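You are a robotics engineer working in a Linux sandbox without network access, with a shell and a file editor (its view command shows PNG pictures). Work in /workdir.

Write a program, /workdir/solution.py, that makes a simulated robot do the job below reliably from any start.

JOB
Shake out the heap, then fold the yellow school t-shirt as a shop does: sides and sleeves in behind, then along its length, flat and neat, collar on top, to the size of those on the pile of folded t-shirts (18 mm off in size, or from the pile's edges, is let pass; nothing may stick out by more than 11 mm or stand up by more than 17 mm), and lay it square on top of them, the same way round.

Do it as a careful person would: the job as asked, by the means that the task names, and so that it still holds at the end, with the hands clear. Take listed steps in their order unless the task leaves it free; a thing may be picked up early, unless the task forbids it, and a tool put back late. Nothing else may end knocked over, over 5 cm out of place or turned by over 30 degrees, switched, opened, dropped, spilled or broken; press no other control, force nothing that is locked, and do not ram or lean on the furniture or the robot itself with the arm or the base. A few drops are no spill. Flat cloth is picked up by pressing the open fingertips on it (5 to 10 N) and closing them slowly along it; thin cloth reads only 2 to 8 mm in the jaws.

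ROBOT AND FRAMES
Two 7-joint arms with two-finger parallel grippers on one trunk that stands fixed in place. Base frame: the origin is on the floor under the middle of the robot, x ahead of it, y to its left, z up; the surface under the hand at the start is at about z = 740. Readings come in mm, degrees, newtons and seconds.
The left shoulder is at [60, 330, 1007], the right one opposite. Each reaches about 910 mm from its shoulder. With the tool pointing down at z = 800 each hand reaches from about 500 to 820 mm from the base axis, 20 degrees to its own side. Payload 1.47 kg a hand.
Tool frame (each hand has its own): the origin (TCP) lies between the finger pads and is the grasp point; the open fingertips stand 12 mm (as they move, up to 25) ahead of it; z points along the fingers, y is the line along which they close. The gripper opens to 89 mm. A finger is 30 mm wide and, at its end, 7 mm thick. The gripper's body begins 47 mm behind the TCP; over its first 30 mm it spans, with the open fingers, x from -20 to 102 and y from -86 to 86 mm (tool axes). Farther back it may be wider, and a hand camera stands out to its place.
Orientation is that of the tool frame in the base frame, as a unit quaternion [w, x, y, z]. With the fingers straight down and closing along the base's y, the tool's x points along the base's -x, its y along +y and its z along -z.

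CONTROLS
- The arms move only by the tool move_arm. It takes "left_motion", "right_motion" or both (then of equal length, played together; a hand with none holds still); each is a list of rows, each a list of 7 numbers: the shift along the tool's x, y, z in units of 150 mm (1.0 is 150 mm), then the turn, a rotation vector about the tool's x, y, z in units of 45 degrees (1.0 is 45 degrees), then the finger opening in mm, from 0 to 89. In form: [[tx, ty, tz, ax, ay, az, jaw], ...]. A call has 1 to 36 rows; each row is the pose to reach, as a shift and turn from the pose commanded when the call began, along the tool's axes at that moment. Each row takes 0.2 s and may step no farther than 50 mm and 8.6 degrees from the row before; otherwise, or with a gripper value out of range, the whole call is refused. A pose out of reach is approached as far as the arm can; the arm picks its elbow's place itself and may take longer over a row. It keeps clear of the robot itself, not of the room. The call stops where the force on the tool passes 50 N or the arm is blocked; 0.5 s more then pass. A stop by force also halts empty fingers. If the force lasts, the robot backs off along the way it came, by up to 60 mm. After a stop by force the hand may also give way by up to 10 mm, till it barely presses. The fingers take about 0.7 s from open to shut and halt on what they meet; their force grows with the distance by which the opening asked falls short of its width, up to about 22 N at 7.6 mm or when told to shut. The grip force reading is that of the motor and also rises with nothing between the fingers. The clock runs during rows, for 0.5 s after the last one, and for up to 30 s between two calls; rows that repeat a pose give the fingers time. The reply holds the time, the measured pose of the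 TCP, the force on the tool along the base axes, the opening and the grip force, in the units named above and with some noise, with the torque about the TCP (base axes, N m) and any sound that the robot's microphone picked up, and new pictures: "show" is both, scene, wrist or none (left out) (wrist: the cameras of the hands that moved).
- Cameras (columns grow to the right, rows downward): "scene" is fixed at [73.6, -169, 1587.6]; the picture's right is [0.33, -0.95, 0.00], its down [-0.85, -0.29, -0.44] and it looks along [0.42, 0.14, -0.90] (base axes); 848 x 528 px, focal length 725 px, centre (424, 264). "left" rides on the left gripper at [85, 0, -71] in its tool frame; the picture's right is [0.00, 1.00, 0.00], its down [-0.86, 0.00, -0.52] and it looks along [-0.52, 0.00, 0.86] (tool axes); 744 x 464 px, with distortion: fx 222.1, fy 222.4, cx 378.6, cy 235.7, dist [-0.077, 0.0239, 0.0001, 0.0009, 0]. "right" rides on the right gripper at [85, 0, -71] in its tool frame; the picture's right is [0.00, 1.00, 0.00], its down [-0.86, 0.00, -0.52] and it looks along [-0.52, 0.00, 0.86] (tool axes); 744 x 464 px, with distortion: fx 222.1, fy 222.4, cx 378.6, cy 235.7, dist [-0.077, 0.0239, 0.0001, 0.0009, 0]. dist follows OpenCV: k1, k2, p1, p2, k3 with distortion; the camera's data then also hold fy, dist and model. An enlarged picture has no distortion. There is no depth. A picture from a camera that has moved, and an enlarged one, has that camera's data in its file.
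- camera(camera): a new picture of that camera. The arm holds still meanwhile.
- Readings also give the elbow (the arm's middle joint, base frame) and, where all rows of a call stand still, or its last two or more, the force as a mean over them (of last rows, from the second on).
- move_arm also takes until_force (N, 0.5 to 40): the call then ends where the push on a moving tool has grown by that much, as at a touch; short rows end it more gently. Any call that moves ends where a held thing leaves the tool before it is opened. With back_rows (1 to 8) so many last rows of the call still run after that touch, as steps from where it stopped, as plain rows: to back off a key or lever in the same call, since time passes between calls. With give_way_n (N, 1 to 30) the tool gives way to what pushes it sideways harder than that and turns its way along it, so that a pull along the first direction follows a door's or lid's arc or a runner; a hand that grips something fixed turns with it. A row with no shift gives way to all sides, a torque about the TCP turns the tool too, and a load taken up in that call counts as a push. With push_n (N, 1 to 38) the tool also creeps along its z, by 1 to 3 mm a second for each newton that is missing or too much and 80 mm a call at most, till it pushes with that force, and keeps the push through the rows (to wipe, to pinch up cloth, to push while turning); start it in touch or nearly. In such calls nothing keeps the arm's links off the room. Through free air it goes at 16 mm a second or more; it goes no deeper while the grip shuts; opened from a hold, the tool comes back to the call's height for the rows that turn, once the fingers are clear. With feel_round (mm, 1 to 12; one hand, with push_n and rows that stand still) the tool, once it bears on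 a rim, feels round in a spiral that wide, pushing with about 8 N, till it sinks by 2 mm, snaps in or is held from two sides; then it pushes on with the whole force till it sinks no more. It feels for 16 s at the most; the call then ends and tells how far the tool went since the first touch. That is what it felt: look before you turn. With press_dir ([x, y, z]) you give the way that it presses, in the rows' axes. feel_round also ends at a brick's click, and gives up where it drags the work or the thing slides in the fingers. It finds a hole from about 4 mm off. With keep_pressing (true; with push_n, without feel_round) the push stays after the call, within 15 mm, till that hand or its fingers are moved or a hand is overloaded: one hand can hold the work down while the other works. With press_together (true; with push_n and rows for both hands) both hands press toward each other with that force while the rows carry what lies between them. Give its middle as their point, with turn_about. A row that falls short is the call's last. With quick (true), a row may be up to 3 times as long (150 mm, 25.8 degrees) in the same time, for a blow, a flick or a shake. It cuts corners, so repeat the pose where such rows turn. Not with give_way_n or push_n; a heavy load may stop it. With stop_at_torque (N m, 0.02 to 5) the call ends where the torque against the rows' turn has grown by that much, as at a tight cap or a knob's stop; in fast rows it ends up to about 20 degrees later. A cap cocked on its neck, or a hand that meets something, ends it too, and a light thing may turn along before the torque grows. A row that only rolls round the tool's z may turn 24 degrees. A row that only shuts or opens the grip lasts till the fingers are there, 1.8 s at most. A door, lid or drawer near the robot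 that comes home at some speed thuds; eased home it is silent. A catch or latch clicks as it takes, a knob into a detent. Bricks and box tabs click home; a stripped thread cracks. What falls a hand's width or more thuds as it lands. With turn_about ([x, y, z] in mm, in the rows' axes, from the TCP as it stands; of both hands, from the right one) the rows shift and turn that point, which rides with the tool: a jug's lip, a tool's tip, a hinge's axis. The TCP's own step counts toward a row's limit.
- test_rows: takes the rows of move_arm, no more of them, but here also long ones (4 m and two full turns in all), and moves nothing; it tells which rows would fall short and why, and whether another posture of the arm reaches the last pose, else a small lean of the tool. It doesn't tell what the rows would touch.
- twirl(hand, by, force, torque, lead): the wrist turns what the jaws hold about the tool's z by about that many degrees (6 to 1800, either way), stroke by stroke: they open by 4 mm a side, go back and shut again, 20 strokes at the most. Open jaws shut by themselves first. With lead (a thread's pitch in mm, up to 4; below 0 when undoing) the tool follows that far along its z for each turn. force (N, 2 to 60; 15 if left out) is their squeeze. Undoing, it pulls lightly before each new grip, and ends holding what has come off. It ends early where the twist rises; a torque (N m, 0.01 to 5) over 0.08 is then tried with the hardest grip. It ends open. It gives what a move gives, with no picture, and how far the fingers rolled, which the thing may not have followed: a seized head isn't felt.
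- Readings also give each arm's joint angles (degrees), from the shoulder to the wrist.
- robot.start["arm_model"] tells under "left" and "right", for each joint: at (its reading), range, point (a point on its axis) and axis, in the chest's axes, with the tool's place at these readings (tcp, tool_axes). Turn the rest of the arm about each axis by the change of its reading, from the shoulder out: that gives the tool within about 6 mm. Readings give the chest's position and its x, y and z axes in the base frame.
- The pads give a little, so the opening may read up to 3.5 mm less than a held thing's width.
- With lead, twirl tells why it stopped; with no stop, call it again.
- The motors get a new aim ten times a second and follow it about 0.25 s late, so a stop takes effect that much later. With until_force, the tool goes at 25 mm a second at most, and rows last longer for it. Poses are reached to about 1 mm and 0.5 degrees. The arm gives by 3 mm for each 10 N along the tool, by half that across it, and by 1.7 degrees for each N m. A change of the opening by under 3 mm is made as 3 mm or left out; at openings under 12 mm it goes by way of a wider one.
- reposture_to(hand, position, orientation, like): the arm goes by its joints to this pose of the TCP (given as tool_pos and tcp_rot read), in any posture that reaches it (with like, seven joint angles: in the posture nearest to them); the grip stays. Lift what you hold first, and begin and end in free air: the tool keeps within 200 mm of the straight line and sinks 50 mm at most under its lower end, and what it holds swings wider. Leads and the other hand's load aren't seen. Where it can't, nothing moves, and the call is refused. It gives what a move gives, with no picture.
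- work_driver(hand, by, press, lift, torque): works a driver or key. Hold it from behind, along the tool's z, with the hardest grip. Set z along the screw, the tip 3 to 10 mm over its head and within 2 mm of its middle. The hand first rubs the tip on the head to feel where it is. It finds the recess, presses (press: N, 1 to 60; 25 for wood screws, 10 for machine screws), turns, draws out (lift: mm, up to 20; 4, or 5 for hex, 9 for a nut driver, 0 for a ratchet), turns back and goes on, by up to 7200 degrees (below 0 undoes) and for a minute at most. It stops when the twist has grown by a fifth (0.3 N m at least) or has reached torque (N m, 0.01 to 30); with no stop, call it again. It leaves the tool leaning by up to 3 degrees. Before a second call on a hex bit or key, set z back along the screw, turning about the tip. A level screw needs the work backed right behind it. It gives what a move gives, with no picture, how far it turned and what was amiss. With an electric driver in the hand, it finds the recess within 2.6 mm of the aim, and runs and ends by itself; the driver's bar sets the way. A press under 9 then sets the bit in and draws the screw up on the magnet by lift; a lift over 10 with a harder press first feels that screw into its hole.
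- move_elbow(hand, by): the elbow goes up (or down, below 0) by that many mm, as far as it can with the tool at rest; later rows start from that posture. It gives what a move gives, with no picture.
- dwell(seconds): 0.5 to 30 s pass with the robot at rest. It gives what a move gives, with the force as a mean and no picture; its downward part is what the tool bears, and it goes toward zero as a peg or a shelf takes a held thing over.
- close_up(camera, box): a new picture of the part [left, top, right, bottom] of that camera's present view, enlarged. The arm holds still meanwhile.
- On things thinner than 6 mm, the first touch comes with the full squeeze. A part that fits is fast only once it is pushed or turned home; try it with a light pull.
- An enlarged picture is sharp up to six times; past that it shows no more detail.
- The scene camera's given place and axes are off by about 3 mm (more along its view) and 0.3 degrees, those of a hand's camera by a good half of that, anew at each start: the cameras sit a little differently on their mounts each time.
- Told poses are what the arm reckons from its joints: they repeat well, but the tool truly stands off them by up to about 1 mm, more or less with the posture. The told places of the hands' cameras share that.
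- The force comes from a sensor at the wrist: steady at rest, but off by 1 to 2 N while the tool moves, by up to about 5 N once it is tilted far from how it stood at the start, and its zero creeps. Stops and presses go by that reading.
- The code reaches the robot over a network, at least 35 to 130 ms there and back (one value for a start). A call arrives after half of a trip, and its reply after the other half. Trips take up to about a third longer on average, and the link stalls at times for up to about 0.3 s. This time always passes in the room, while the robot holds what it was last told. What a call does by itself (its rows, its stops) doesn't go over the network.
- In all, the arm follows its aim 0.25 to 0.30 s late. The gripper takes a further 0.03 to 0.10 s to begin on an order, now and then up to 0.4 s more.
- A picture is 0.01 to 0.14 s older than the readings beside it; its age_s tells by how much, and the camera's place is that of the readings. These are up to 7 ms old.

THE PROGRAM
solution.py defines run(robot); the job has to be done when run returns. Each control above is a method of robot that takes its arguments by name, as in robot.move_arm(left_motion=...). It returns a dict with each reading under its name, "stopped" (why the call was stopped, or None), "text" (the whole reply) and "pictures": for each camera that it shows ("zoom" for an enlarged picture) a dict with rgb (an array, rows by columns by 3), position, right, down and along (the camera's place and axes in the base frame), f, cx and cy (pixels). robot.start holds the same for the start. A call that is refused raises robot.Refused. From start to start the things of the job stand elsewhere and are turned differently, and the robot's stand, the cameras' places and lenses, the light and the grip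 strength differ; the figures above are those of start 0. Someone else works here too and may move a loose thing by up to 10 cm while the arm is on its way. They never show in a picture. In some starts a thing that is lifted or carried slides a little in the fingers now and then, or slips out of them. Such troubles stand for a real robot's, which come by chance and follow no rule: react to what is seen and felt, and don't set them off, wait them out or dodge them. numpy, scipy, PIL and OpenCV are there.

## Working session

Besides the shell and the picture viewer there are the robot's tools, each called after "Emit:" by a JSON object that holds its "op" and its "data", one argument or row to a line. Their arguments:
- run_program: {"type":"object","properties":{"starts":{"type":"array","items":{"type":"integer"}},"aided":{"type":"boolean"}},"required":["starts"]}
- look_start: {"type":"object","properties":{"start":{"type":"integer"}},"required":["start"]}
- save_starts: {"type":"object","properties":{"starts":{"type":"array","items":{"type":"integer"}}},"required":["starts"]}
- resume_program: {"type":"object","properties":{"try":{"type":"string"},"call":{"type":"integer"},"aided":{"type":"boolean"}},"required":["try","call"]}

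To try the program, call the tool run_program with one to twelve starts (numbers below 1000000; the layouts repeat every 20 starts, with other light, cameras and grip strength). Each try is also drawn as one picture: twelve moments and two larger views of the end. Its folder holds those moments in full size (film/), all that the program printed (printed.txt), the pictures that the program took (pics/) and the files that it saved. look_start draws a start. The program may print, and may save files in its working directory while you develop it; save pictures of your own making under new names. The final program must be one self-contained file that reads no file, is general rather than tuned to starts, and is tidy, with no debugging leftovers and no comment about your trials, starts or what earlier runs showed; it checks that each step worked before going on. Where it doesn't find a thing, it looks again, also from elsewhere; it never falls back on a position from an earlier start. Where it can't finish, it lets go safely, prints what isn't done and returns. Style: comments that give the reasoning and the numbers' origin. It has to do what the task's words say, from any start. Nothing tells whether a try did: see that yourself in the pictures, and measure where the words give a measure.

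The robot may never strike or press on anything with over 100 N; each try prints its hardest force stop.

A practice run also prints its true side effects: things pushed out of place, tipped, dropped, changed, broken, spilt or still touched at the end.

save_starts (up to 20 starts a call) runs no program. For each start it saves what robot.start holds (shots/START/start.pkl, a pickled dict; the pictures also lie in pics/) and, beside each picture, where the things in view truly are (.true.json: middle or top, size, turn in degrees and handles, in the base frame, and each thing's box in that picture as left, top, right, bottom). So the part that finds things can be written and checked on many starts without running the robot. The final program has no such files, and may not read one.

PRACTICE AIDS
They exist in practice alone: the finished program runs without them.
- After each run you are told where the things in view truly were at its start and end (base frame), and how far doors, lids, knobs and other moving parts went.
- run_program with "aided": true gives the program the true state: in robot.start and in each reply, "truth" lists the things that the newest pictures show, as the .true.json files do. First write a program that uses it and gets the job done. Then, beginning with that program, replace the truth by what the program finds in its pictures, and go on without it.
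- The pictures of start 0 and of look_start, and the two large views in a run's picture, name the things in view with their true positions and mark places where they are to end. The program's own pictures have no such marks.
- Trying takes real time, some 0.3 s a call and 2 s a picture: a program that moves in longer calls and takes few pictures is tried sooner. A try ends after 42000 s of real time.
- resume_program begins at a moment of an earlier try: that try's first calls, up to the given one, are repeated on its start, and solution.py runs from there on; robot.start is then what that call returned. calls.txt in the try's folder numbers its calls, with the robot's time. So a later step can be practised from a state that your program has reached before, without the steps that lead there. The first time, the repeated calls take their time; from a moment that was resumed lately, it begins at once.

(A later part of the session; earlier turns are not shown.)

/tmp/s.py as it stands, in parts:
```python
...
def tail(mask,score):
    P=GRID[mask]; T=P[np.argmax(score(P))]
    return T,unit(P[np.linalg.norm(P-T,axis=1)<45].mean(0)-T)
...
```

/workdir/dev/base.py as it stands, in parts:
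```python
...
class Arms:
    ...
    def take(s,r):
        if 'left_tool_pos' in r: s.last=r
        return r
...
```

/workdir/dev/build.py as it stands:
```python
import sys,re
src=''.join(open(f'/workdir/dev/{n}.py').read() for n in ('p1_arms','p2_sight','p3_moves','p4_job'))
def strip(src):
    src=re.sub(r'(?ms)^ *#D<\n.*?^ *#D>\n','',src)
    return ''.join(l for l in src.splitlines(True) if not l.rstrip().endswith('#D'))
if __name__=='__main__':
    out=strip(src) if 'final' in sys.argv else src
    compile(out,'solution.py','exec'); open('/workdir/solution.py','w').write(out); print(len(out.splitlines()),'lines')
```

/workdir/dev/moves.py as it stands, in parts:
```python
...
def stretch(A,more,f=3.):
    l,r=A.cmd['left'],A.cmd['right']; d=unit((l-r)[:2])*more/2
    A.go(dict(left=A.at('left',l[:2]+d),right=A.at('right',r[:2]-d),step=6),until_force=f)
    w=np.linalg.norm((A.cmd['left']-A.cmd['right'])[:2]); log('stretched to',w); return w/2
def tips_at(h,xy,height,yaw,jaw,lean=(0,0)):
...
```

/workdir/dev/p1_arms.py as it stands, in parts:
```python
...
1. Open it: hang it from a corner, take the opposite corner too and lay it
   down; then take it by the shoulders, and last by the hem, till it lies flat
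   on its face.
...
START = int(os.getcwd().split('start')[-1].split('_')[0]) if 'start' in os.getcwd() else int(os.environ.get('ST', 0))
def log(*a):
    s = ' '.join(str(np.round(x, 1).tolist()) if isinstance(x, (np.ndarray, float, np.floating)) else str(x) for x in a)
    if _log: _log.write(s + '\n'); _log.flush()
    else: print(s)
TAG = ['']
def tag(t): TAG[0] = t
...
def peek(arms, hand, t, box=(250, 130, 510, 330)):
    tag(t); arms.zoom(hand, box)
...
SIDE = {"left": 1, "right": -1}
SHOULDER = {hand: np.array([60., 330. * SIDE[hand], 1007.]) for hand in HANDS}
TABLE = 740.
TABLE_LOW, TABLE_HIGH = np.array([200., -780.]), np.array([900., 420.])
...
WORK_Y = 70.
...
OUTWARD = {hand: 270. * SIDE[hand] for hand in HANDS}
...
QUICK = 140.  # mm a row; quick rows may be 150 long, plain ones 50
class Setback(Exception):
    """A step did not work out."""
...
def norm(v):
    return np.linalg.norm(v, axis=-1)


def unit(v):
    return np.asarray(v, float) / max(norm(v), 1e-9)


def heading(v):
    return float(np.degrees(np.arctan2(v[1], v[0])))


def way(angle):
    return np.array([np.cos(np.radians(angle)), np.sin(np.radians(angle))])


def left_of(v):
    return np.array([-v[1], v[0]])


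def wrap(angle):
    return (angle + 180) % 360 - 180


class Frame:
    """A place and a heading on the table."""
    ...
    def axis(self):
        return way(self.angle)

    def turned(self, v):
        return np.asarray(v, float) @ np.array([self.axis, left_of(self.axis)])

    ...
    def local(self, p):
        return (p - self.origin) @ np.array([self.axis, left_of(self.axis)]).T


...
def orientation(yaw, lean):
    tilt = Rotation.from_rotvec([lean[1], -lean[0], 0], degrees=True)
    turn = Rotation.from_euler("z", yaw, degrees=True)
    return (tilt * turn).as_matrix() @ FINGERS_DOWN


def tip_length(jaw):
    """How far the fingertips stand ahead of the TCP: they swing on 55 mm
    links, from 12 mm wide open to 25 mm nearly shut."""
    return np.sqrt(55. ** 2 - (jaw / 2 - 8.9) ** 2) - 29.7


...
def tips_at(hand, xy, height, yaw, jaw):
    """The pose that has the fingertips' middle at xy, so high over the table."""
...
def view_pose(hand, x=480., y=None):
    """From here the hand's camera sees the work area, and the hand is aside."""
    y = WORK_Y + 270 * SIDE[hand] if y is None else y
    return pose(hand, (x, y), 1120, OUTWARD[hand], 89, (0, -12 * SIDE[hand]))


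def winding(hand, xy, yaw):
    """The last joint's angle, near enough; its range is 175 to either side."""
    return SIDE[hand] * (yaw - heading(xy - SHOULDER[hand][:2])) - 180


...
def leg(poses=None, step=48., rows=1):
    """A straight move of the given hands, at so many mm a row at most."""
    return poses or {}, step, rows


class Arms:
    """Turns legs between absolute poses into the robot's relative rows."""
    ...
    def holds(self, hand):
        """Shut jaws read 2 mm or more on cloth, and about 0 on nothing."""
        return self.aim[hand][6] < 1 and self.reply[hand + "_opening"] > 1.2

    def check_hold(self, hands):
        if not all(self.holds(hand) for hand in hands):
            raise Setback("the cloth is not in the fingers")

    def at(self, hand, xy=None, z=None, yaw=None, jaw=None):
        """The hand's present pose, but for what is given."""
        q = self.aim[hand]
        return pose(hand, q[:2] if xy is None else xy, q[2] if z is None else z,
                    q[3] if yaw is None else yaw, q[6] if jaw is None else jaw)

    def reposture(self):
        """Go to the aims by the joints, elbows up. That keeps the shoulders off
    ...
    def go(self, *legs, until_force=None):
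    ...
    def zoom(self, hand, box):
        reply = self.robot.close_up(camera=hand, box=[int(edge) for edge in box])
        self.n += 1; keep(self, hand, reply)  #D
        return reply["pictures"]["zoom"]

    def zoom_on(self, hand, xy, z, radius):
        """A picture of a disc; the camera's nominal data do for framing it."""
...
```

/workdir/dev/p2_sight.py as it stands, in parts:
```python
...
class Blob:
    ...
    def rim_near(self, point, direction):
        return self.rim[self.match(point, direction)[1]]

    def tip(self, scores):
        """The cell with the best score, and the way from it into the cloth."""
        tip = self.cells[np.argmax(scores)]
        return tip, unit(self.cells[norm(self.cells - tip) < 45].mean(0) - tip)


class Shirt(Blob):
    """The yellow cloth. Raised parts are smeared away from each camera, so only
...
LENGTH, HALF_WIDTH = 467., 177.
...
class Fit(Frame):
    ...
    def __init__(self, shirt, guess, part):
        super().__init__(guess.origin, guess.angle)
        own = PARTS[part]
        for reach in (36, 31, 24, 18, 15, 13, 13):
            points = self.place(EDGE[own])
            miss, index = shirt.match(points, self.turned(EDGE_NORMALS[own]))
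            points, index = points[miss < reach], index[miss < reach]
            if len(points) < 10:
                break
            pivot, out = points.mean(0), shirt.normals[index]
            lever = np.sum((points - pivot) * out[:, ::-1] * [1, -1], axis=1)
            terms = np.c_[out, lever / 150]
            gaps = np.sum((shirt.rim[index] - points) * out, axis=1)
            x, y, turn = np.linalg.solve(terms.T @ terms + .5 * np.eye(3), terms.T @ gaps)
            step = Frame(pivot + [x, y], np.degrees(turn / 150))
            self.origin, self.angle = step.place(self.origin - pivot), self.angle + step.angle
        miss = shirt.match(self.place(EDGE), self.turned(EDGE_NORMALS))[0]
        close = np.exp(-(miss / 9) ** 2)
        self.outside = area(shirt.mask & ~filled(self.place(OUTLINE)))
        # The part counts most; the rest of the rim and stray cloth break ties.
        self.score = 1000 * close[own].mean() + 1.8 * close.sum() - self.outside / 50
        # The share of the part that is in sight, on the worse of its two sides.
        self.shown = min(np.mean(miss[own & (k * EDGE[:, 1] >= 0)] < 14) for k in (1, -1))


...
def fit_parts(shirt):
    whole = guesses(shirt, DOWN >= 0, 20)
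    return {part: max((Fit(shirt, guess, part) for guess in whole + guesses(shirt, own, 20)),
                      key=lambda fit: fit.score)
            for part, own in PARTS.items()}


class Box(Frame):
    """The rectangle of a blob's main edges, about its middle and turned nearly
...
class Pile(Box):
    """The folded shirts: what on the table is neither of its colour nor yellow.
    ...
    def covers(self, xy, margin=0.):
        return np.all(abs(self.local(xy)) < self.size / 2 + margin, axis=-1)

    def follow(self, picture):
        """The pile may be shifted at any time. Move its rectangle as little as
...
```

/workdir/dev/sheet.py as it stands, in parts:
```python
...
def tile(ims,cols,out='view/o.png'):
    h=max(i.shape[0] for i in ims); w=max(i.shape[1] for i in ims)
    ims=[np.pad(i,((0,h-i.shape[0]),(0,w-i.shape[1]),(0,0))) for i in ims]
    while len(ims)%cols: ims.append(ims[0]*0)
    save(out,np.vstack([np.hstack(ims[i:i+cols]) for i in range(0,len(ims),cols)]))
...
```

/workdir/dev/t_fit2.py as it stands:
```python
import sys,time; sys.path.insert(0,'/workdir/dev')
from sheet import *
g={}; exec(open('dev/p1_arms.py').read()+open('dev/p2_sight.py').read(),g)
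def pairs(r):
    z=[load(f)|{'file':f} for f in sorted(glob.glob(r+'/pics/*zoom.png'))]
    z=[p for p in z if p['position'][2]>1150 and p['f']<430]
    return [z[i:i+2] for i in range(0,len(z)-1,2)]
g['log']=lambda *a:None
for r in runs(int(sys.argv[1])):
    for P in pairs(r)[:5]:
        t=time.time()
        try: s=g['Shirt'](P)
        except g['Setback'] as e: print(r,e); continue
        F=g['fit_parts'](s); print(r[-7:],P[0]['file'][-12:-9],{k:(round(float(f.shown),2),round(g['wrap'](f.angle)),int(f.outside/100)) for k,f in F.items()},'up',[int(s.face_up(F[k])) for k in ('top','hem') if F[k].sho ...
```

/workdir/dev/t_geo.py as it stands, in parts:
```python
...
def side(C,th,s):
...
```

View /workdir/view/o.png

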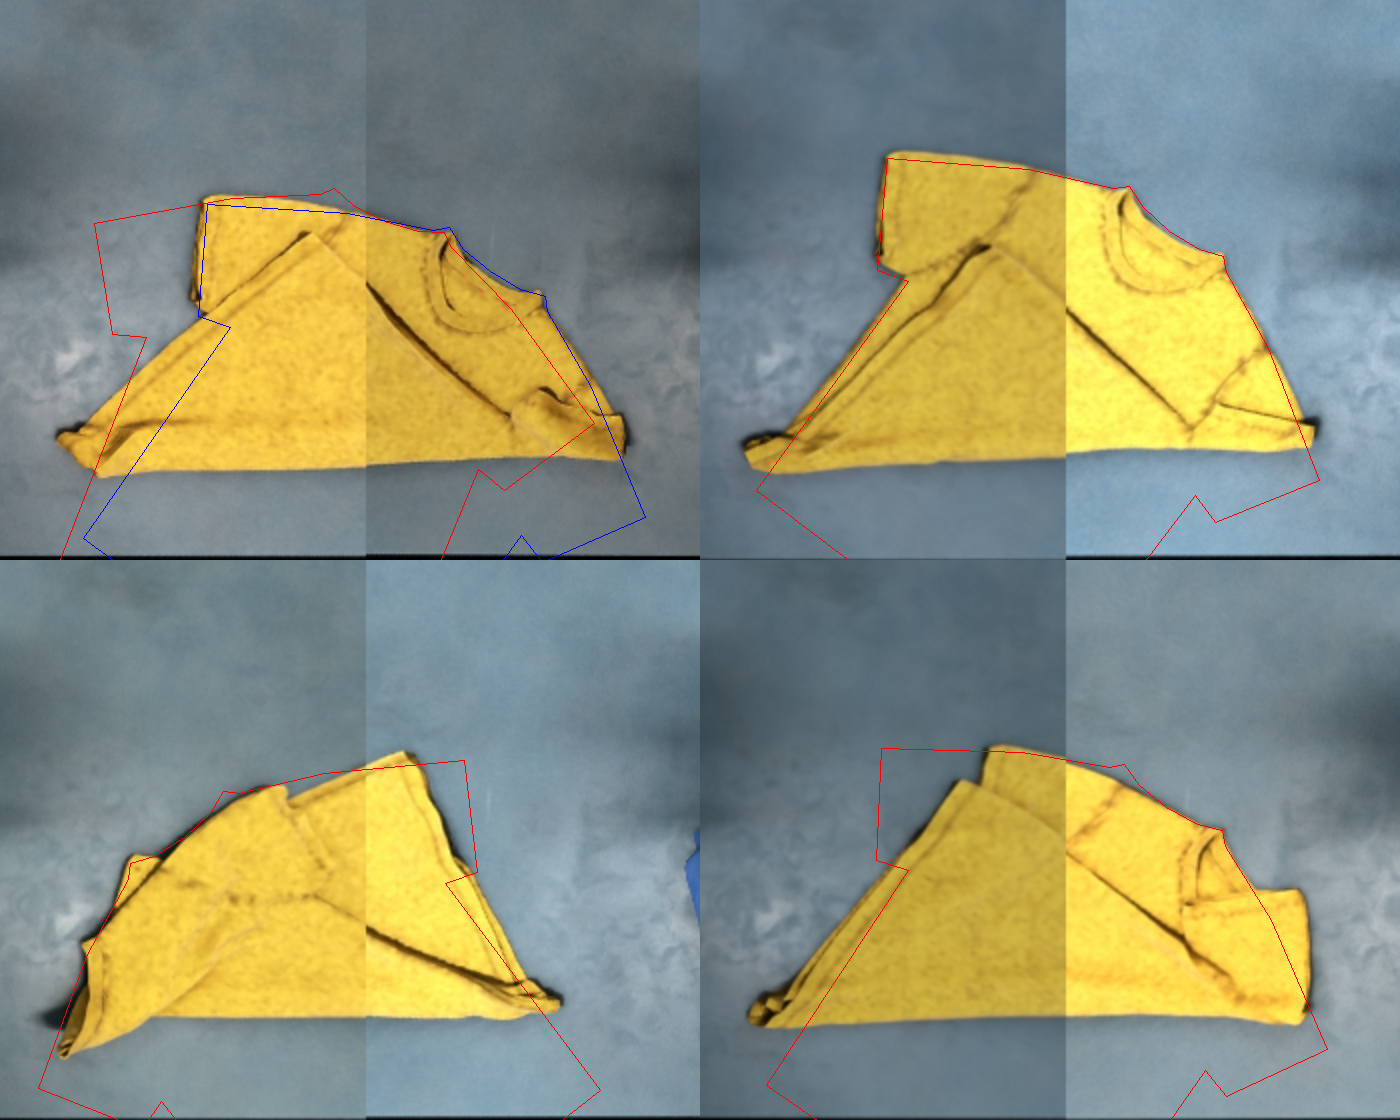

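```bash
cd /workdir/dev; sed -i 's|close = np.exp(-(miss / 9) \*\* 2)|close = np.exp(-(miss / 13) ** 2)|' p2_sight.py; cd ..; python dev/t_fit2.py 9 | awk '{print $1,$2,$4,$5,$8,$9,$12}' | grep -E 'start(8|5|7|0|10|11) '
cd dev; cat > p3_moves.py <<'E'


# --------------------------------------------------------------------- moves

def survey(arms, before=()):
    """Finish the given legs, stand back and look with both hands."""
    arms.go(*before, leg({hand: view_pose(hand) for hand in HANDS}, QUICK))
    if not arms.exact:
        arms.reposture()
    for box in ([170, 0, 590, 265], [0, 0, 744, 464]):  # the work area; all in sight
        try:
            return Shirt([arms.zoom(hand, box) for hand in HANDS])
        except Setback:
            continue
    raise Setback("the shirt is not in sight")


def look_down(arms, xy, z, radius, before=()):
    """Finish the given legs and look from above with the right hand. Its camera
    stands 85 mm outward, so this puts it nearly over the place."""
    arms.go(*before, leg({"right": pose("right", np.add(xy, [0, 35]), 1100, OUTWARD["right"], 89),
                          "left": view_pose("left", y=430)}, QUICK))
    return arms.zoom_on("right", xy, z, radius)


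class Grip:
    """A pinch. One pad stays at spot, on the cloth; the other starts on the table
    beyond the edge and sweeps the cloth up against it, so that the rest lies
    still. Astride a loose tip, both pads close on spot."""

    def __init__(self, hand, spot, inward, jaw, height=-2., astride=False):
        # Aiming 2 mm under the table presses with 7 N, as flat cloth needs.
        self.hand, self.spot, self.inward = hand, np.array(spot, float), unit(inward)
        self.jaw, self.height, self.astride = jaw, height, astride
        self.yaw = None

    def yaws(self):
        """The yaws that close the fingers along inward and that the wrist can take."""
        yaws = heading(self.inward) + 90 + 180 * np.arange(-4, 4)
        return [yaw for yaw in yaws if abs(winding(self.hand, self.spot, yaw)) < 165]

    def pose(self, jaw, up=0.):
        # Wide fingers grow longer as they close, faster than the arm follows.
        up += min(1.2, 24.6 - tip_length(jaw)) if jaw > 40 else 0
        middle = self.spot if self.astride else self.spot - self.inward * jaw / 2
        return tips_at(self.hand, middle, self.height + up, self.yaw, jaw)


def pinch_legs(grips, parked):
    def all_at(share, up=0.):
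        return {g.hand: g.pose(share * g.jaw, up) for g in grips}

    return [leg(all_at(1, 75) | parked, QUICK), leg(all_at(1, 10)), leg(all_at(1), rows=2), leg(),
            leg(all_at(2 / 3)), leg(all_at(1 / 3)), leg(all_at(0)), leg(),
            leg(all_at(0, 2)), leg(all_at(0, 14))]


def pinch(arms, grips, before=(), parked=None, then=list):
    """Take the cloth and lift it a little. Where the grips have no yaw yet, they
    get those that keep the arms apart, also in the legs that then() gives."""
    parked = parked or {}

    def cost(yaws):
        for grip, yaw in zip(grips, yaws):
            grip.yaw = yaw
        gap = arms.gap([*before, *pinch_legs(grips, parked), *then()])
        return sum(abs(g.yaw - .9 * OUTWARD[g.hand]) for g in grips) - 10 * min(gap, 40)

    if grips[0].yaw is None:
        cost(min(itertools.product(*[grip.yaws() for grip in grips]), key=cost))
    log('PINCH', TAG[0], [(g.hand, g.spot.round().tolist(), round(g.yaw)) for g in grips])  #D
    for _ in range(2):
        arms.go(*before, *pinch_legs(grips, parked))
        before, grips = (), [grip for grip in grips if not arms.holds(grip.hand)]
        if not grips:
            return
        log('EMPTY', [g.hand for g in grips])  #D
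        for grip in grips:  # bite deeper
            grip.spot += 14 * (-left_of(grip.inward) if grip.astride else grip.inward)
            grip.jaw, grip.height = min(grip.jaw + 8, 60), grip.height - 1
    raise Setback("the fingers closed on nothing")


def release_legs(arms, onward, height, stroke):
    """Open with the trailing finger in place. The edge that stood between the
    pads stays standing, so that finger then strokes it down, onward."""
    jaw = 34.

    def moved(distance, up):
        poses = {}
        for hand, direction in onward.items():
            q = arms.aim[hand]
            tips = q[:3] + orientation(q[3], q[4:6])[:, 2] * tip_length(q[6])
            poses[hand] = tips_at(hand, tips[:2] + direction * (jaw / 2 + distance),
                                  height + up, q[3], jaw)
        return poses

    return [leg(moved(0, 0), rows=2), leg(moved(stroke, 1), rows=2), leg(moved(stroke + 5, 70), QUICK)]


def let_go(arms):
    """After a setback: put down on the table what is still held aloft, and rise."""
    holding = [hand for hand in HANDS if arms.holds(hand)]
    if any(arms.aim[hand][2] > TABLE + 140 for hand in holding):
        places = {hand: (480, WORK_Y + 170 * SIDE[hand] * (len(holding) - 1)) for hand in holding}
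        aside = {hand: view_pose(hand, y=WORK_Y + 400 * SIDE[hand])
                 for hand in HANDS if hand not in holding}
        try:
            arms.go(leg(aside | {hand: arms.at(hand) for hand in holding}, 90),
                    leg({h: arms.at(h, xy, max(arms.aim[h][2], 1000), OUTWARD[h])
                         for h, xy in places.items()}, 90),
                    leg({h: arms.at(h, xy, TABLE + 90, OUTWARD[h]) for h, xy in places.items()}))
        except Setback as why:
            print("While putting the shirt down:", why)
    arms.go(leg({hand: arms.at(hand, jaw=50) for hand in HANDS}, rows=2),
            leg({hand: arms.at(hand, z=max(arms.aim[hand][2], 950), jaw=50) for hand in HANDS}))


def shake(poses, times):
    low = {hand: q - [0, 0, 120, 0, 0, 0, 0] for hand, q in poses.items()}
    return [leg(low, QUICK), leg(poses, QUICK), leg()] * times


def abreast(arms, x, z, half_span, yaws=OUTWARD, jaw=0):
    return {h: arms.at(h, (x, WORK_Y + SIDE[h] * half_span), z, yaws[h], jaw) for h in HANDS}


# ---------------------------------------------------------- opening the shirt

def tip_grip(hand, tip, inward):
    return Grip(hand, tip + 18 * inward, left_of(inward), 56, height=-1.5, astride=True)


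def shake_out(arms, tip, inward):
    """Hung from one corner, the shirt has the opposite corner lowest. Dragged
    down onto the table it shows that corner as a tail. Held by both, it unfolds."""
    tag('tip')  #D
    pinch(arms, [tip_grip("left", tip, inward)], parked={"right": view_pose("right", y=-480)})
    high = {"left": arms.at("left", (440, -80), TABLE + 640, 250)}  # its diagonal is 600
    held = np.array([420., 490.])
    arms.go(leg({"left": arms.at("left", z=1000)}, 100), leg(high, 120), *shake(high, 2), leg(),
            leg({"left": arms.at("left", (440, -170), TABLE + 510, 250)}, 90),
            leg({"left": arms.at("left", held, TABLE + 90, 270),
                 "right": view_pose("right", 430, -150)}, 80))
    arms.check_hold(["left"])
    tag('tail')  #D
    shirt = Shirt([arms.zoom("right", [150, 0, 610, 285])])
    # Beyond y = 320 the cloth rises to the left hand.
    grip = tip_grip("right", *shirt.tip(norm(shirt.cells - held) * (shirt.cells[:, 1] < 320)))
    pinch(arms, [grip])
    half = min(norm(grip.spot - held) / 2, 290)
    arms.go(leg(abreast(arms, 480, 1150, half), 100))
    arms.check_hold(HANDS)
    # 3 N makes it taut, and is far from what pulls it out of the fingers.
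    arms.go(leg(abreast(arms, 480, 1150, min(half + 130, 330)), 6), until_force=3)
    arms.check_hold(HANDS)
    half = norm(arms.aim["left"][:2] - arms.aim["right"][:2]) / 2 - 5
    log('stretched to', 2 * half)  #D
    arms.go(*shake(abreast(arms, 480, 1150, half - 7), 2), leg(abreast(arms, 740, 1100, half), 90),
            leg(abreast(arms, 340, TABLE + 45, half), 70),
            leg(abreast(arms, 340, TABLE + 45, half, jaw=60)))
    return [leg({hand: arms.at(hand, z=880) for hand in HANDS}, QUICK)]


def hang_and_lay(arms, grips, length, away, margin):
    """Lift the shirt by two places of one end, shake it and lay it out along x,
    its other end first. length is what hangs, margin what lies beyond the grips."""
    pinch(arms, grips)
    half = norm(grips[0].spot - grips[1].spot) / 2 + 3
    middle = (grips[0].spot + grips[1].spot) / 2
    # The pinches are turned so that the line between them lies along y.
    turn = wrap(90 - heading(grips[0].spot - grips[1].spot))
    yaws = {grip.hand: grip.yaw + turn for grip in grips}
    hanging = abreast(arms, 470, TABLE + length + 50, half, yaws)
    # The shirt is to lie from x = 270, which keeps the hands off the trunk, to 740.
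    begin, end = (225, 737 - margin) if away else (785, 272 + margin)
    low = TABLE + tip_length(0) + 7
    legs = [leg({g.hand: arms.at(g.hand, g.spot + .3 * ([470, WORK_Y] - middle), 930) for g in grips}, 80),
            leg(hanging, 100), *shake(hanging, 2),
            leg(abreast(arms, begin, low + length + 10, half, yaws), 90), leg()]
    # A steep end would pile the cloth up and a steep start would crumple its
    # tail, so the hands first run nearly level and then come down in a bow.
    for left in (.93, .85, .75, .63, .5, .37, .24, .12, .04, 0):
        done = .85 * (1 - left ** 2.2) + .15 * (1 - left)
        legs.append(leg(abreast(arms, begin + (end - begin) * done, low + (length + 10) * left,
                                half, yaws), QUICK))
    arms.go(*legs)
    arms.check_hold(HANDS)


def left_first(spots):
    return sorted(spots, key=lambda spot: -spot[1])


def lay_by_shoulders(arms, shirt, fit):
    """This lets the body fall out and shows the hem. Going on past where the
    held end lay keeps the same face up; going the other way turns it over."""
    spots = [shirt.rim_near(fit.place((72, 190 * k)), fit.turned((-.85, .53 * k))) + 31 * fit.axis
             for k in (1, -1)]
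    away = (fit.axis[0] < 0) != shirt.face_up(fit)
    tag('shoulders')  #D
    hang_and_lay(arms, [Grip(hand, spot, fit.axis, 50) for hand, spot in zip(HANDS, left_first(spots))],
                 385, away, 50)
    return release_legs(arms, {hand: way(0 if away else 180) for hand in HANDS}, 7, 26)


def lay_by_hem(arms, shirt, fit):
    """Hung from its hem the shirt falls smooth. The same face stays up, since
    turning it over would leave the hem curled."""
    away = fit.axis[0] > 0
    tag('hem')  #D
#D<
    if VAR['hem'] == 'axial':
        spots = [shirt.rim_near(fit.place((467, k * 150)), fit.axis) + k * 7 * left_of(fit.axis) - 38 * fit.axis for k in (1, -1)]
        hang_and_lay(arms, [Grip(hand, spot, -fit.axis, 34) for hand, spot in zip(HANDS, left_first(spots))], 450, away, 52)
        return release_legs(arms, {hand: way(0 if away else 180) for hand in HANDS}, 7, 33)
#D>
    grips = [hem_corner(shirt, fit, hand) for hand in HANDS]
    hang_and_lay(arms, grips, LENGTH - 15, away, 22)
    return release_legs(arms, {hand: way(90 * SIDE[hand]) for hand in HANDS}, 7, 23)


def outward_of(fit, hand):
    """The direction from the shirt's middle line to that hand's side."""
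    return left_of(fit.axis) * np.sign(fit.axis[0]) * SIDE[hand]


def edge_at(shirt, fit, hand, down):
    """How far the cloth reaches out on that hand's side, so far below the collar."""
    cells = shirt.cells[abs(fit.local(shirt.cells)[:, 0] - down) < 12]
    if not len(cells):
        raise Setback("the shirt is not where it was")
    return ((cells - fit.origin) @ outward_of(fit, hand)).max()


def hem_corner(shirt, fit, hand):
    """A grip from the side, at the seam, which takes front and back alike."""
    out = outward_of(fit, hand)
    cells = shirt.cells[(shirt.cells - fit.origin) @ out > 70]
    if not len(cells):
        raise Setback("the shirt is not where it was")
    down = np.percentile(fit.local(cells)[:, 0], 99.3) - 21
    spot = fit.place((down, 0)) + (edge_at(shirt, fit, hand, down - 8) - 28) * out
    return Grip(hand, spot, -out, 45)


def lies_ready(shirt, fits):
    """Flat, full length, face down and within the hands' reach."""
    fit = fits["body"]
    cells = fit.local(shirt.cells)
    length = np.percentile(cells[abs(cells[:, 1]) < 120, 0], 99.8)
    log('FLAT length', length, 'span', cells[:, 1].min(), cells[:, 1].max(), 'outside', fit.outside, 'mid', fit.place((LENGTH / 2, 0)))  #D
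    return (fit.shown > .85 and fits["top"].shown > .75 and abs(length - LENGTH) < 18
            and fit.outside < 5000 and abs(fit.axis[0]) > .97
            and norm(fit.place((LENGTH / 2, 0)) - [505, WORK_Y]) < 50 and not shirt.face_up(fit))


def open_up(arms, pile):
    """Take the best hold that the cloth offers, till it lies ready to be folded."""
    legs, history = [], []
    while arms.clock < OPENING_TIME:
        tag('look')  #D
        shirt = survey(arms, legs)
        fits = fit_parts(shirt)
        log('FIT', {k: (round(float(f.shown), 2), round(wrap(f.angle))) for k, f in fits.items()}, history)  #D
        if history[-1:] == ["hem"] and lies_ready(shirt, fits):
            return shirt, fits["body"]
        # Two hands can take an end only if it lies somewhat across the table.
        hem, top = (fits[part].shown > least and abs(fits[part].axis[0]) > .45
                    for part, least in (("hem", .72), ("top", .8)))
        face_up = top and shirt.face_up(fits["top"])
        try:
            if hem and not face_up and history[-2:] != ["hem", "hem"]:
                history.append("hem")
                legs = lay_by_hem(arms, shirt, fits["hem"])
            elif top and history[-2:] != ["top", "top"]:
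                history.append("top")
                legs = lay_by_shoulders(arms, shirt, fits["top"])
            else:
                history.append("shake")
                legs = shake_out(arms, *loose_tip(shirt, pile, history.count("shake")))
        except Setback as why:
            print("Opening the shirt:", why)
            log('SETBACK', why)  #D
            let_go(arms)
            legs = []
    raise Setback("the shirt would not lie flat")


def loose_tip(shirt, pile, attempt):
    """What sticks out of a heap is mostly a sleeve. A tangle that has been held
    by two corners loosens from a third, so later attempts go round it."""
    offsets = shirt.cells - shirt.centre
    scores = [.4 * norm(offsets) - offsets[:, 1], norm(offsets), offsets[:, 0]][attempt % 3]
    free = ~pile.covers(shirt.cells, 45) & (shirt.cells[:, 0] > 265)
    return shirt.tip(np.where(free, scores, -1e6))


# ------------------------------------------------------------------- folding

def fold_over(arms, grips, creases, height, stroke, rows, before=()):
    """Carry each grip in an arc to its mirror image about a place on the crease.
    The arc is a little flatter than a half circle, which would drag the rest."""
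    def arcs():
        legs = []
        for angle in np.linspace(0, np.pi, rows + 1)[1:]:
            done, poses = (1 - np.cos(angle)) / 2, {}
            for grip, crease in zip(grips, creases):
                span = 2 * (crease - grip.spot) @ grip.inward
                up = 12 + (height - 12) * done + ARC * span * np.sin(angle)
                poses[grip.hand] = tips_at(grip.hand, grip.spot + done * span * grip.inward,
                                           up, grip.yaw, 0)
            legs.append(leg(poses, QUICK))
        return legs

    hands = [grip.hand for grip in grips]
    ARC = .42 if len(hands) == 2 else VAR['arc']  #D
    parked = {hand: view_pose(hand, y=WORK_Y + 370 * SIDE[hand]) for hand in HANDS if hand not in hands}
    pinch(arms, grips, before, parked, arcs)
    arms.go(*arcs())
    for h in hands: arms.zoom(h, (250, 130, 510, 330))  #D
    arms.check_hold(hands)
    return release_legs(arms, {grip.hand: grip.inward for grip in grips}, height, stroke)


def fold_sides(arms, shirt, fit, width):
    """The hem's corners go first: they set the crease that the sleeves follow."""
    crease = width / 2 + 1  # the bend takes up a little
    for part, down in (("hem", LENGTH - 30), ("sleeve", 150)):
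        for attempt in range(4):
            hands = [hand for hand in HANDS if edge_at(shirt, fit, hand, down) > crease + 28]
            if not hands:
                break
            if attempt == 3:
                raise Setback("a side would not stay folded")
            legs = []
            for hand in hands:
                out = outward_of(fit, hand)
                tag(part + 'fold')  #D
                if part == "hem":
                    grip, height, stroke, rows = hem_corner(shirt, fit, hand), 11, 26, 5
                else:
                    down = VAR['sleeve']  #D
                    spot = fit.place((down, 0)) + (edge_at(shirt, fit, hand, down) - 31) * out
                    grip, height, stroke, rows = Grip(hand, spot, -out, 46), 15, 30, 7
                try:
                    legs = fold_over(arms, [grip], [fit.origin + crease * out], height, stroke, rows, legs)
                except Setback as why:
                    print("Folding a side:", why)
                    log('SETBACK', why)  #D
                    let_go(arms)
                    legs = []
            tag(part + 's')  #D
            shirt = survey(arms, legs)
    strip = Box(shirt, fit.angle)
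    log('WIDTHS', [(round(edge_at(shirt, fit, 'left', d)), round(edge_at(shirt, fit, 'right', d))) for d in range(50, 451, 50)])  #D
    if abs(strip.size[1] - width) > 30 or abs(strip.size[0] - LENGTH) > 50:
        raise Setback("the sides are not folded to size")
    return shirt, strip


def fold_length(arms, shirt, strip):
    """Bring the collar end over, which turns the front up and the flaps inside."""
    cells = strip.local(shirt.cells)
    hem = strip.size[0] / 2
    collar = np.percentile(cells[abs(cells[:, 1]) < 75, 0], .15)
    # The hem ends 16 mm beyond the collar's tips: it makes a straight edge, and
    # the bundle, which loses some length in the bend, gets as long as the pile.
    crease = strip.place(((collar + hem - 16) / 2, 0))
    shoulders = cells[abs(cells[:, 0] - collar - 60) < 15, 1]
    spots = [strip.place((collar + VAR['bite'], side)) for side in (shoulders.min() + 22, shoulders.max() - 22)]
    grips = [Grip(hand, spot, strip.axis, 50, height=-1) for hand, spot in zip(HANDS, left_first(spots))]
    tag('length')  #D
    legs = fold_over(arms, grips, [crease] * 2, 20, VAR['bite'] - 22, 8)
    middle = strip.place((hem / 2, 0))
#D<
    tag('unstroked'); Box(Shirt([look_down(arms, middle, TABLE + 11, 210, legs)], TABLE + 11), strip.angle); legs = []
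#D>
    # The collar lay beyond the grips and may still stand: comb it down.
    yaw = min(Grip("right", middle, left_of(strip.axis), 0).yaws(), key=lambda y: abs(y + 180))
    comb = [{"right": tips_at("right", strip.place((hem - back, 0)), up, yaw, 60)}
            for back, up in ((150, 90), (140, 42), (85, 27), (10, 21), (0, 80))]
    legs += [leg(comb[0] | {"left": view_pose("left", y=430)}, QUICK), leg(comb[1]),
             leg(comb[2], 30), leg(comb[3], 25), leg(comb[4], QUICK)]
    tag('folded')  #D
    return look_at_bundle(arms, Frame(middle, strip.angle), 0, legs)


def look_at_bundle(arms, guess, floor, before=()):
    """The bundle's rounded edges show at half its thickness of some 22 mm."""
    level = TABLE + floor + 11
    shirt = Shirt([look_down(arms, guess.origin, level, 260, before)], level)
    return shirt, Box(shirt, guess.angle)


# -------------------------------------------------------------------- towing

# Pulled by a corner, a square slides as if on a wheel this far behind the grip:
# 115 mm to its middle and (radius of gyration)^2 / 115 = 72 mm beyond.
WHEELBASE = 185.
BITE = 42.
NEAR_RIGHT = np.array([-1., -1.])  # the corner of the fold that leads to the pile


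def tow_path(start, goal, pile):
    """Places and turns of a grip that tows from one frame (grip's place, direction
    from the bundle's middle to it) to another. The wheel runs on a cubic curve;
    the one is chosen that steers least and keeps the bundle's flanks from
    striking the pile before its raised corner is over it."""
    t, best = np.linspace(0, 1, 50)[:, None], None
    first, last = start.place((-WHEELBASE, 0)), goal.place((-WHEELBASE, 0))
    pulls = (60, 120, 200, 320, 460, 620, 800)
    for straight, out, into in itertools.product((10, 60, 120, 180, 240), pulls, pulls):
        knee, a, b = last - straight * goal.axis, out * start.axis, into * goal.axis
        curve = (first + (3 * t ** 2 - 2 * t ** 3) * (knee - first)
                 + (t ** 3 - 2 * t ** 2 + t) * a + (t ** 3 - t ** 2) * b)
        slope = 6 * (t - t ** 2) * (knee - first) + (3 * t ** 2 - 4 * t + 1) * a + (3 * t ** 2 - 2 * t) * b
        wheel = np.vstack([curve, np.linspace(knee, last, 11)[1:]])
        angles = np.degrees(np.unwrap(np.arctan2(slope[:, 1], slope[:, 0])))
        angles = np.r_[angles, np.full(10, angles[-1])]
        places = wheel + WHEELBASE * way(angles).T
        run = np.r_[0, np.cumsum(norm(np.diff(places, axis=0)))]
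        steer = np.degrees(np.arctan2(WHEELBASE * abs(np.radians(np.diff(angles))),
                                      norm(np.diff(wheel, axis=0)))).max()
        strike = overhang = 0.
        for flank in (135, -135):
            arrivals = []
            for back in (45, 90, 140, 200):
                edge = places + BITE * way(angles).T + back * way(angles + flank).T
                over = pile.covers(edge, 8)
                arrivals.append(run[np.argmax(over)] if over.any() else run[-1] + back)
                overhang = max(overhang, TABLE_LOW[0] + 15 - edge[:, 0].min(),
                               edge[:, 0].max() + 10 - TABLE_HIGH[0])
            strike += np.maximum(0, 15 - np.diff(arrivals[:3])).sum()
        stretch = max(0, norm(places - SHOULDER["right"][:2]).max() - 715)
        cost = run[-1] / 10 + max(0, steer - 35) ** 2 / 10 + stretch / 2 + 2 * strike + overhang
        if best is None or cost < best[0]:
            best = cost, run, places, angles
            info = straight, out, into, 'steer', round(steer), 'stretch', round(stretch), 'strike', round(strike), 'over', round(overhang), 'run', round(run[-1])  #D
    _, run, places, angles = best
    log('TOW', *info)  #D
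    steps = np.linspace(0, run[-1], int(run[-1] / 26) + 2)[1:]
    return (np.stack([np.interp(steps, run, c) for c in places.T], 1),
            np.interp(steps, run, angles) - angles[0])


def plan_tow(bundle, spot, pile):
    own = bundle.local(spot)
    log('own', own)  #D
    return tow_path(Frame(spot, bundle.angle + heading(own)),
                    Frame(pile.place(own + AIM), pile.angle + heading(own)), pile)


# The pile's rim, seen from above, lies 4 mm off its middle toward the fold and
# the right; and the bundle ends 6 mm short as the fingers stroke its corner out.
AIM = np.array([-3., 2.])


def corner_grip(shirt, bundle, signs, floor):
    out = unit(bundle.turned(signs))
    corner = shirt.rim[np.argmax(shirt.rim @ out - .3 * abs((shirt.rim - bundle.corner(signs)) @ left_of(out)))]
    # On the pile the outer finger has to pass over the top shirt's corner.
    return Grip("right", corner - (BITE - 5) * out, -out, 52, height=floor + (1.5 if floor else -1))


def tow(arms, shirt, bundle, pile):
    grip = corner_grip(shirt, bundle, NEAR_RIGHT, 0)
    places, turns = plan_tow(bundle, grip.spot, pile)
    grip.yaw = min(grip.yaws(), key=lambda yaw: max(abs(winding("right", xy, yaw + turn))
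                                                    for xy, turn in zip(places, turns)))
    tag('tow')  #D
    pinch(arms, [grip])

    def legs(places, turns, yaw):
        """Low over the table, up to twice the pile's height before its edge, and
        down again over the last 230 mm."""
        away = norm(np.maximum(abs(pile.local(places)) - pile.size / 2 - 6, 0))
        to_go = 26. * np.arange(len(places))[::-1]
        heights = np.where(np.cumsum(away == 0) > 0,
                           np.interp(to_go, [0, 60, 230], [pile.HEIGHT + 12, pile.HEIGHT + 21, 80]),
                           np.interp(away, [50, 130], [80, 16]))
        return [leg({"right": tips_at("right", xy, up, yaw + turn, 0)}, QUICK)
                for xy, up, turn in zip(places, heights, turns)], away

    # Short of the pile, see how the bundle trails and whether the pile has moved.
    places, turns = plan_tow(bundle, grip.spot, pile)
    path, away = legs(places, turns, grip.yaw)
    stop = max(int(np.argmax(away < 100)) - 1, 0)
    guess = Frame((0, 0), bundle.angle + turns[stop])
    middle = places[stop] - guess.turned(bundle.local(grip.spot))
    looks = [leg({"left": view_pose("left", min(middle[0], 560), max(middle[1] + aside, 0))}, QUICK)
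             for aside in (330, 400, 470, 700)]
    arms.go(*path[:stop + 1], next((look for look in looks if arms.gap([*path[:stop + 1], look]) > 30), leg()))
    arms.check_hold(["right"])
    tag('midway'); log('planned', middle, guess.angle)  #D
    pile.follow(arms.zoom_on("left", pile.origin, pile.LEVEL, 260)) if VAR['follow'] else arms.zoom_on("left", pile.origin, pile.LEVEL, 260)
    bundle = Box(Shirt([arms.zoom_on("left", middle, TABLE + 11, 230)], TABLE + 11), guess.angle)
    arms.go(*legs(*plan_tow(bundle, places[stop], pile), arms.aim["right"][3])[0])
    peek(arms, 'right', 'arrived', (150, 60, 610, 400)); arms.zoom_on('left', pile.origin, 790, 220)  #D
    arms.check_hold(["right"])
    return release_legs(arms, {"right": unit(pile.turned(NEAR_RIGHT))}, pile.HEIGHT + 14, BITE - 4)


CORNERS = [np.array(signs, float) for signs in itertools.product((-1, 1), repeat=2)]


def misplacement(bundle, pile):
    """By how much each of the bundle's corners lies off its place on the pile."""
    goal = Frame(pile.place(CENTRE), pile.angle)
    return np.array([goal.place(bundle.size / 2 * signs) - bundle.corner(signs) for signs in CORNERS])


CENTRE = np.array([3., 2.])


def nudge(arms, shirt, bundle, pile):
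    """Pull the bundle into place by the corner that leaves the least error. Pulled
    aside, it turns about the wheel; it cannot be pushed."""
    errors, plans = misplacement(bundle, pile), []
    corners = np.array([bundle.corner(signs) for signs in CORNERS])
    for signs in CORNERS:
        grip = corner_grip(shirt, bundle, signs, pile.HEIGHT)
        levers = corners - (grip.spot + WHEELBASE * grip.inward)
        effects = np.c_[np.tile(-grip.inward, 4), (levers[:, ::-1] * [-1, 1]).ravel() / WHEELBASE]
        pull = np.linalg.lstsq(effects, errors.ravel(), rcond=None)[0]
        pull[0] = max(pull[0], 0)
        plans.append((norm(errors.ravel() - effects @ pull), grip, pull))
    _, grip, pull = min(plans, key=lambda plan: plan[0])
    log('NUDGE', bundle.local(grip.spot), 'pull', pull, 'residual', _)  #D
    tag('nudge')  #D
    pinch(arms, [grip])
    goal = Frame(grip.spot, heading(-grip.inward)).place(pull + [4, 0])  # 4 mm take up the slack
    arms.go(leg({"right": tips_at("right", goal, pile.HEIGHT + 12, grip.yaw, 0)}, 12, rows=2))
    return release_legs(arms, {"right": -grip.inward}, pile.HEIGHT + 14, BITE - 4)
E
cat > p4_job.py <<'E'


# ------------------------------------------------------------------- the job

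OPENING_TIME = 175.  # s
#D<
K = int(os.environ.get('K', START % 12))
VAR = dict(hem=('side', 'side', 'axial')[K % 3], sleeve=(150, 125)[K % 2], bite=(60, 50)[K // 2 % 2], arc=(.33, .42)[K // 4 % 2], follow=0)
#D>


def find_pile(arms, near=None, before=()):
    """Look over the table's right part, and once more from right above the pile."""
    places = [(450, -470), (680, -470), (450, -250), (450, -620)]
    for place in ([] if near is None else [near]) + places:
        try:
            for _ in range(3):
                legs, before = before, ()
                tag('pile')  #D
                pile = Pile(look_down(arms, place, Pile.LEVEL, 300, legs))
                if pile.whole and norm(pile.origin - place) < 130:
                    return pile
                place = pile.origin
        except Setback:
            continue
    raise Setback("the pile was not found")


def stack(arms, shirt, bundle, pile):
    legs = tow(arms, shirt, bundle, pile)
    for attempt in range(3):
        tag('placed')  #D
        shirt, bundle = look_at_bundle(arms, pile, pile.HEIGHT, legs)
        pile.follow(shirt.pictures[0])
        error = abs(pile.local(pile.origin + misplacement(bundle, pile))).max()
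        log('RESULT off', pile.local(bundle.origin) - CENTRE, 'turn', wrap(bundle.angle - pile.angle), 'size', bundle.size, 'bulge', bundle.bulge, 'error', error)  #D
        print('off', (pile.local(bundle.origin) - CENTRE).round(), 'turn', round(wrap(bundle.angle - pile.angle)), 'size', bundle.size.round(), 'bulge', round(bundle.bulge))  #D
#D<
        tag('stereo'); arms.go(leg({'right': pose('right', pile.origin + [130, 35], 1100, -270, 89)}, QUICK)); arms.zoom_on('right', pile.origin, 790, 260)
#D>
        if error < 8 or attempt == 1:
            break
        legs = nudge(arms, shirt, bundle, pile)


def job(arms):
    arms.reposture()
    pile = find_pile(arms)
    shirt, fit = open_up(arms, pile)
    # The pile's main edges lie 4 mm inside its full outline on either side.
    shirt, strip = fold_sides(arms, shirt, fit, pile.size[1] + 8)
    shirt, bundle = fold_length(arms, shirt, strip)
    tag('stereo'); survey(arms)  #D
    pile = find_pile(arms, pile.origin)
    stack(arms, shirt, bundle, pile)


def run(robot):
    arms = Arms(robot)
    log('VAR', VAR)  #D
    try:
        job(arms)
    except Setback as why:
        print("Not done:", why)
        let_go(arms)
#D<
    except Exception as e:
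        print('failed', repr(e)[:200]); log(traceback.format_exc())
#D>
E
python build.py
```

```text
_start0 018 (1.0, -138, (0.32, -73, (0.41,
_start0 027 (0.15, -101, (0.58, -103, (0.05,
_start0 042 (1.0, -125, (0.38, 25, (0.41,
runs/009_start0 nothing that colour sight  
_start5 018 (0.05, 112, (0.58, -173, (0.0,
_start5 032 (0.82, -142, (0.32, -63, (0.41,
_start5 041 (0.35, -165, (0.22, -71, (0.0,
_start5 055 (1.0, 143, (0.34, -9, (0.4,
_start5 063 (0.07, 149, (1.0, -3, (0.59,
_start7 017 (0.35, 136, (0.16, -54, (0.02,
_start7 031 (0.53, -71, (0.0, -65, (0.05,
_start7 045 (0.57, 146, (0.58, 49, (0.31,
_start7 059 (0.55, -137, (0.38, -47, (0.0,
_start8 019 (0.82, 144, (0.32, -11, (0.09,
_start8 033 (0.0, 4, (1.0, 4, (0.59,
_start8 047 (0.6, 170, (0.98, 178, (0.91,
_start8 061 (0.53, 179, (0.86, -179, (0.67,
_start8 075 (0.53, 180, (0.8, 180, (0.86,
start10 018 (0.35, 113, (0.32, -53, (0.0,
start10 033 (0.0, -62, (0.36, -55, (0.0,
start10 048 (1.0, 140, (0.36, -14, (0.4,
start10 057 (0.07, 145, (1.0, -7, (0.54,
start10 071 (0.93, -1, (0.86, -3, (1.0,
start11 017 (0.38, 152, (0.58, -177, (0.07,
start11 032 (0.12, 143, (0.46, -65, (0.29,
start11 046 (1.0, 139, (0.38, -13, (0.4,
start11 054 (0.28, 158, (1.0, -8, (0.59,
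start11 068 (0.95, -1, (1.0, 0, (1.0,
1207 lines
```

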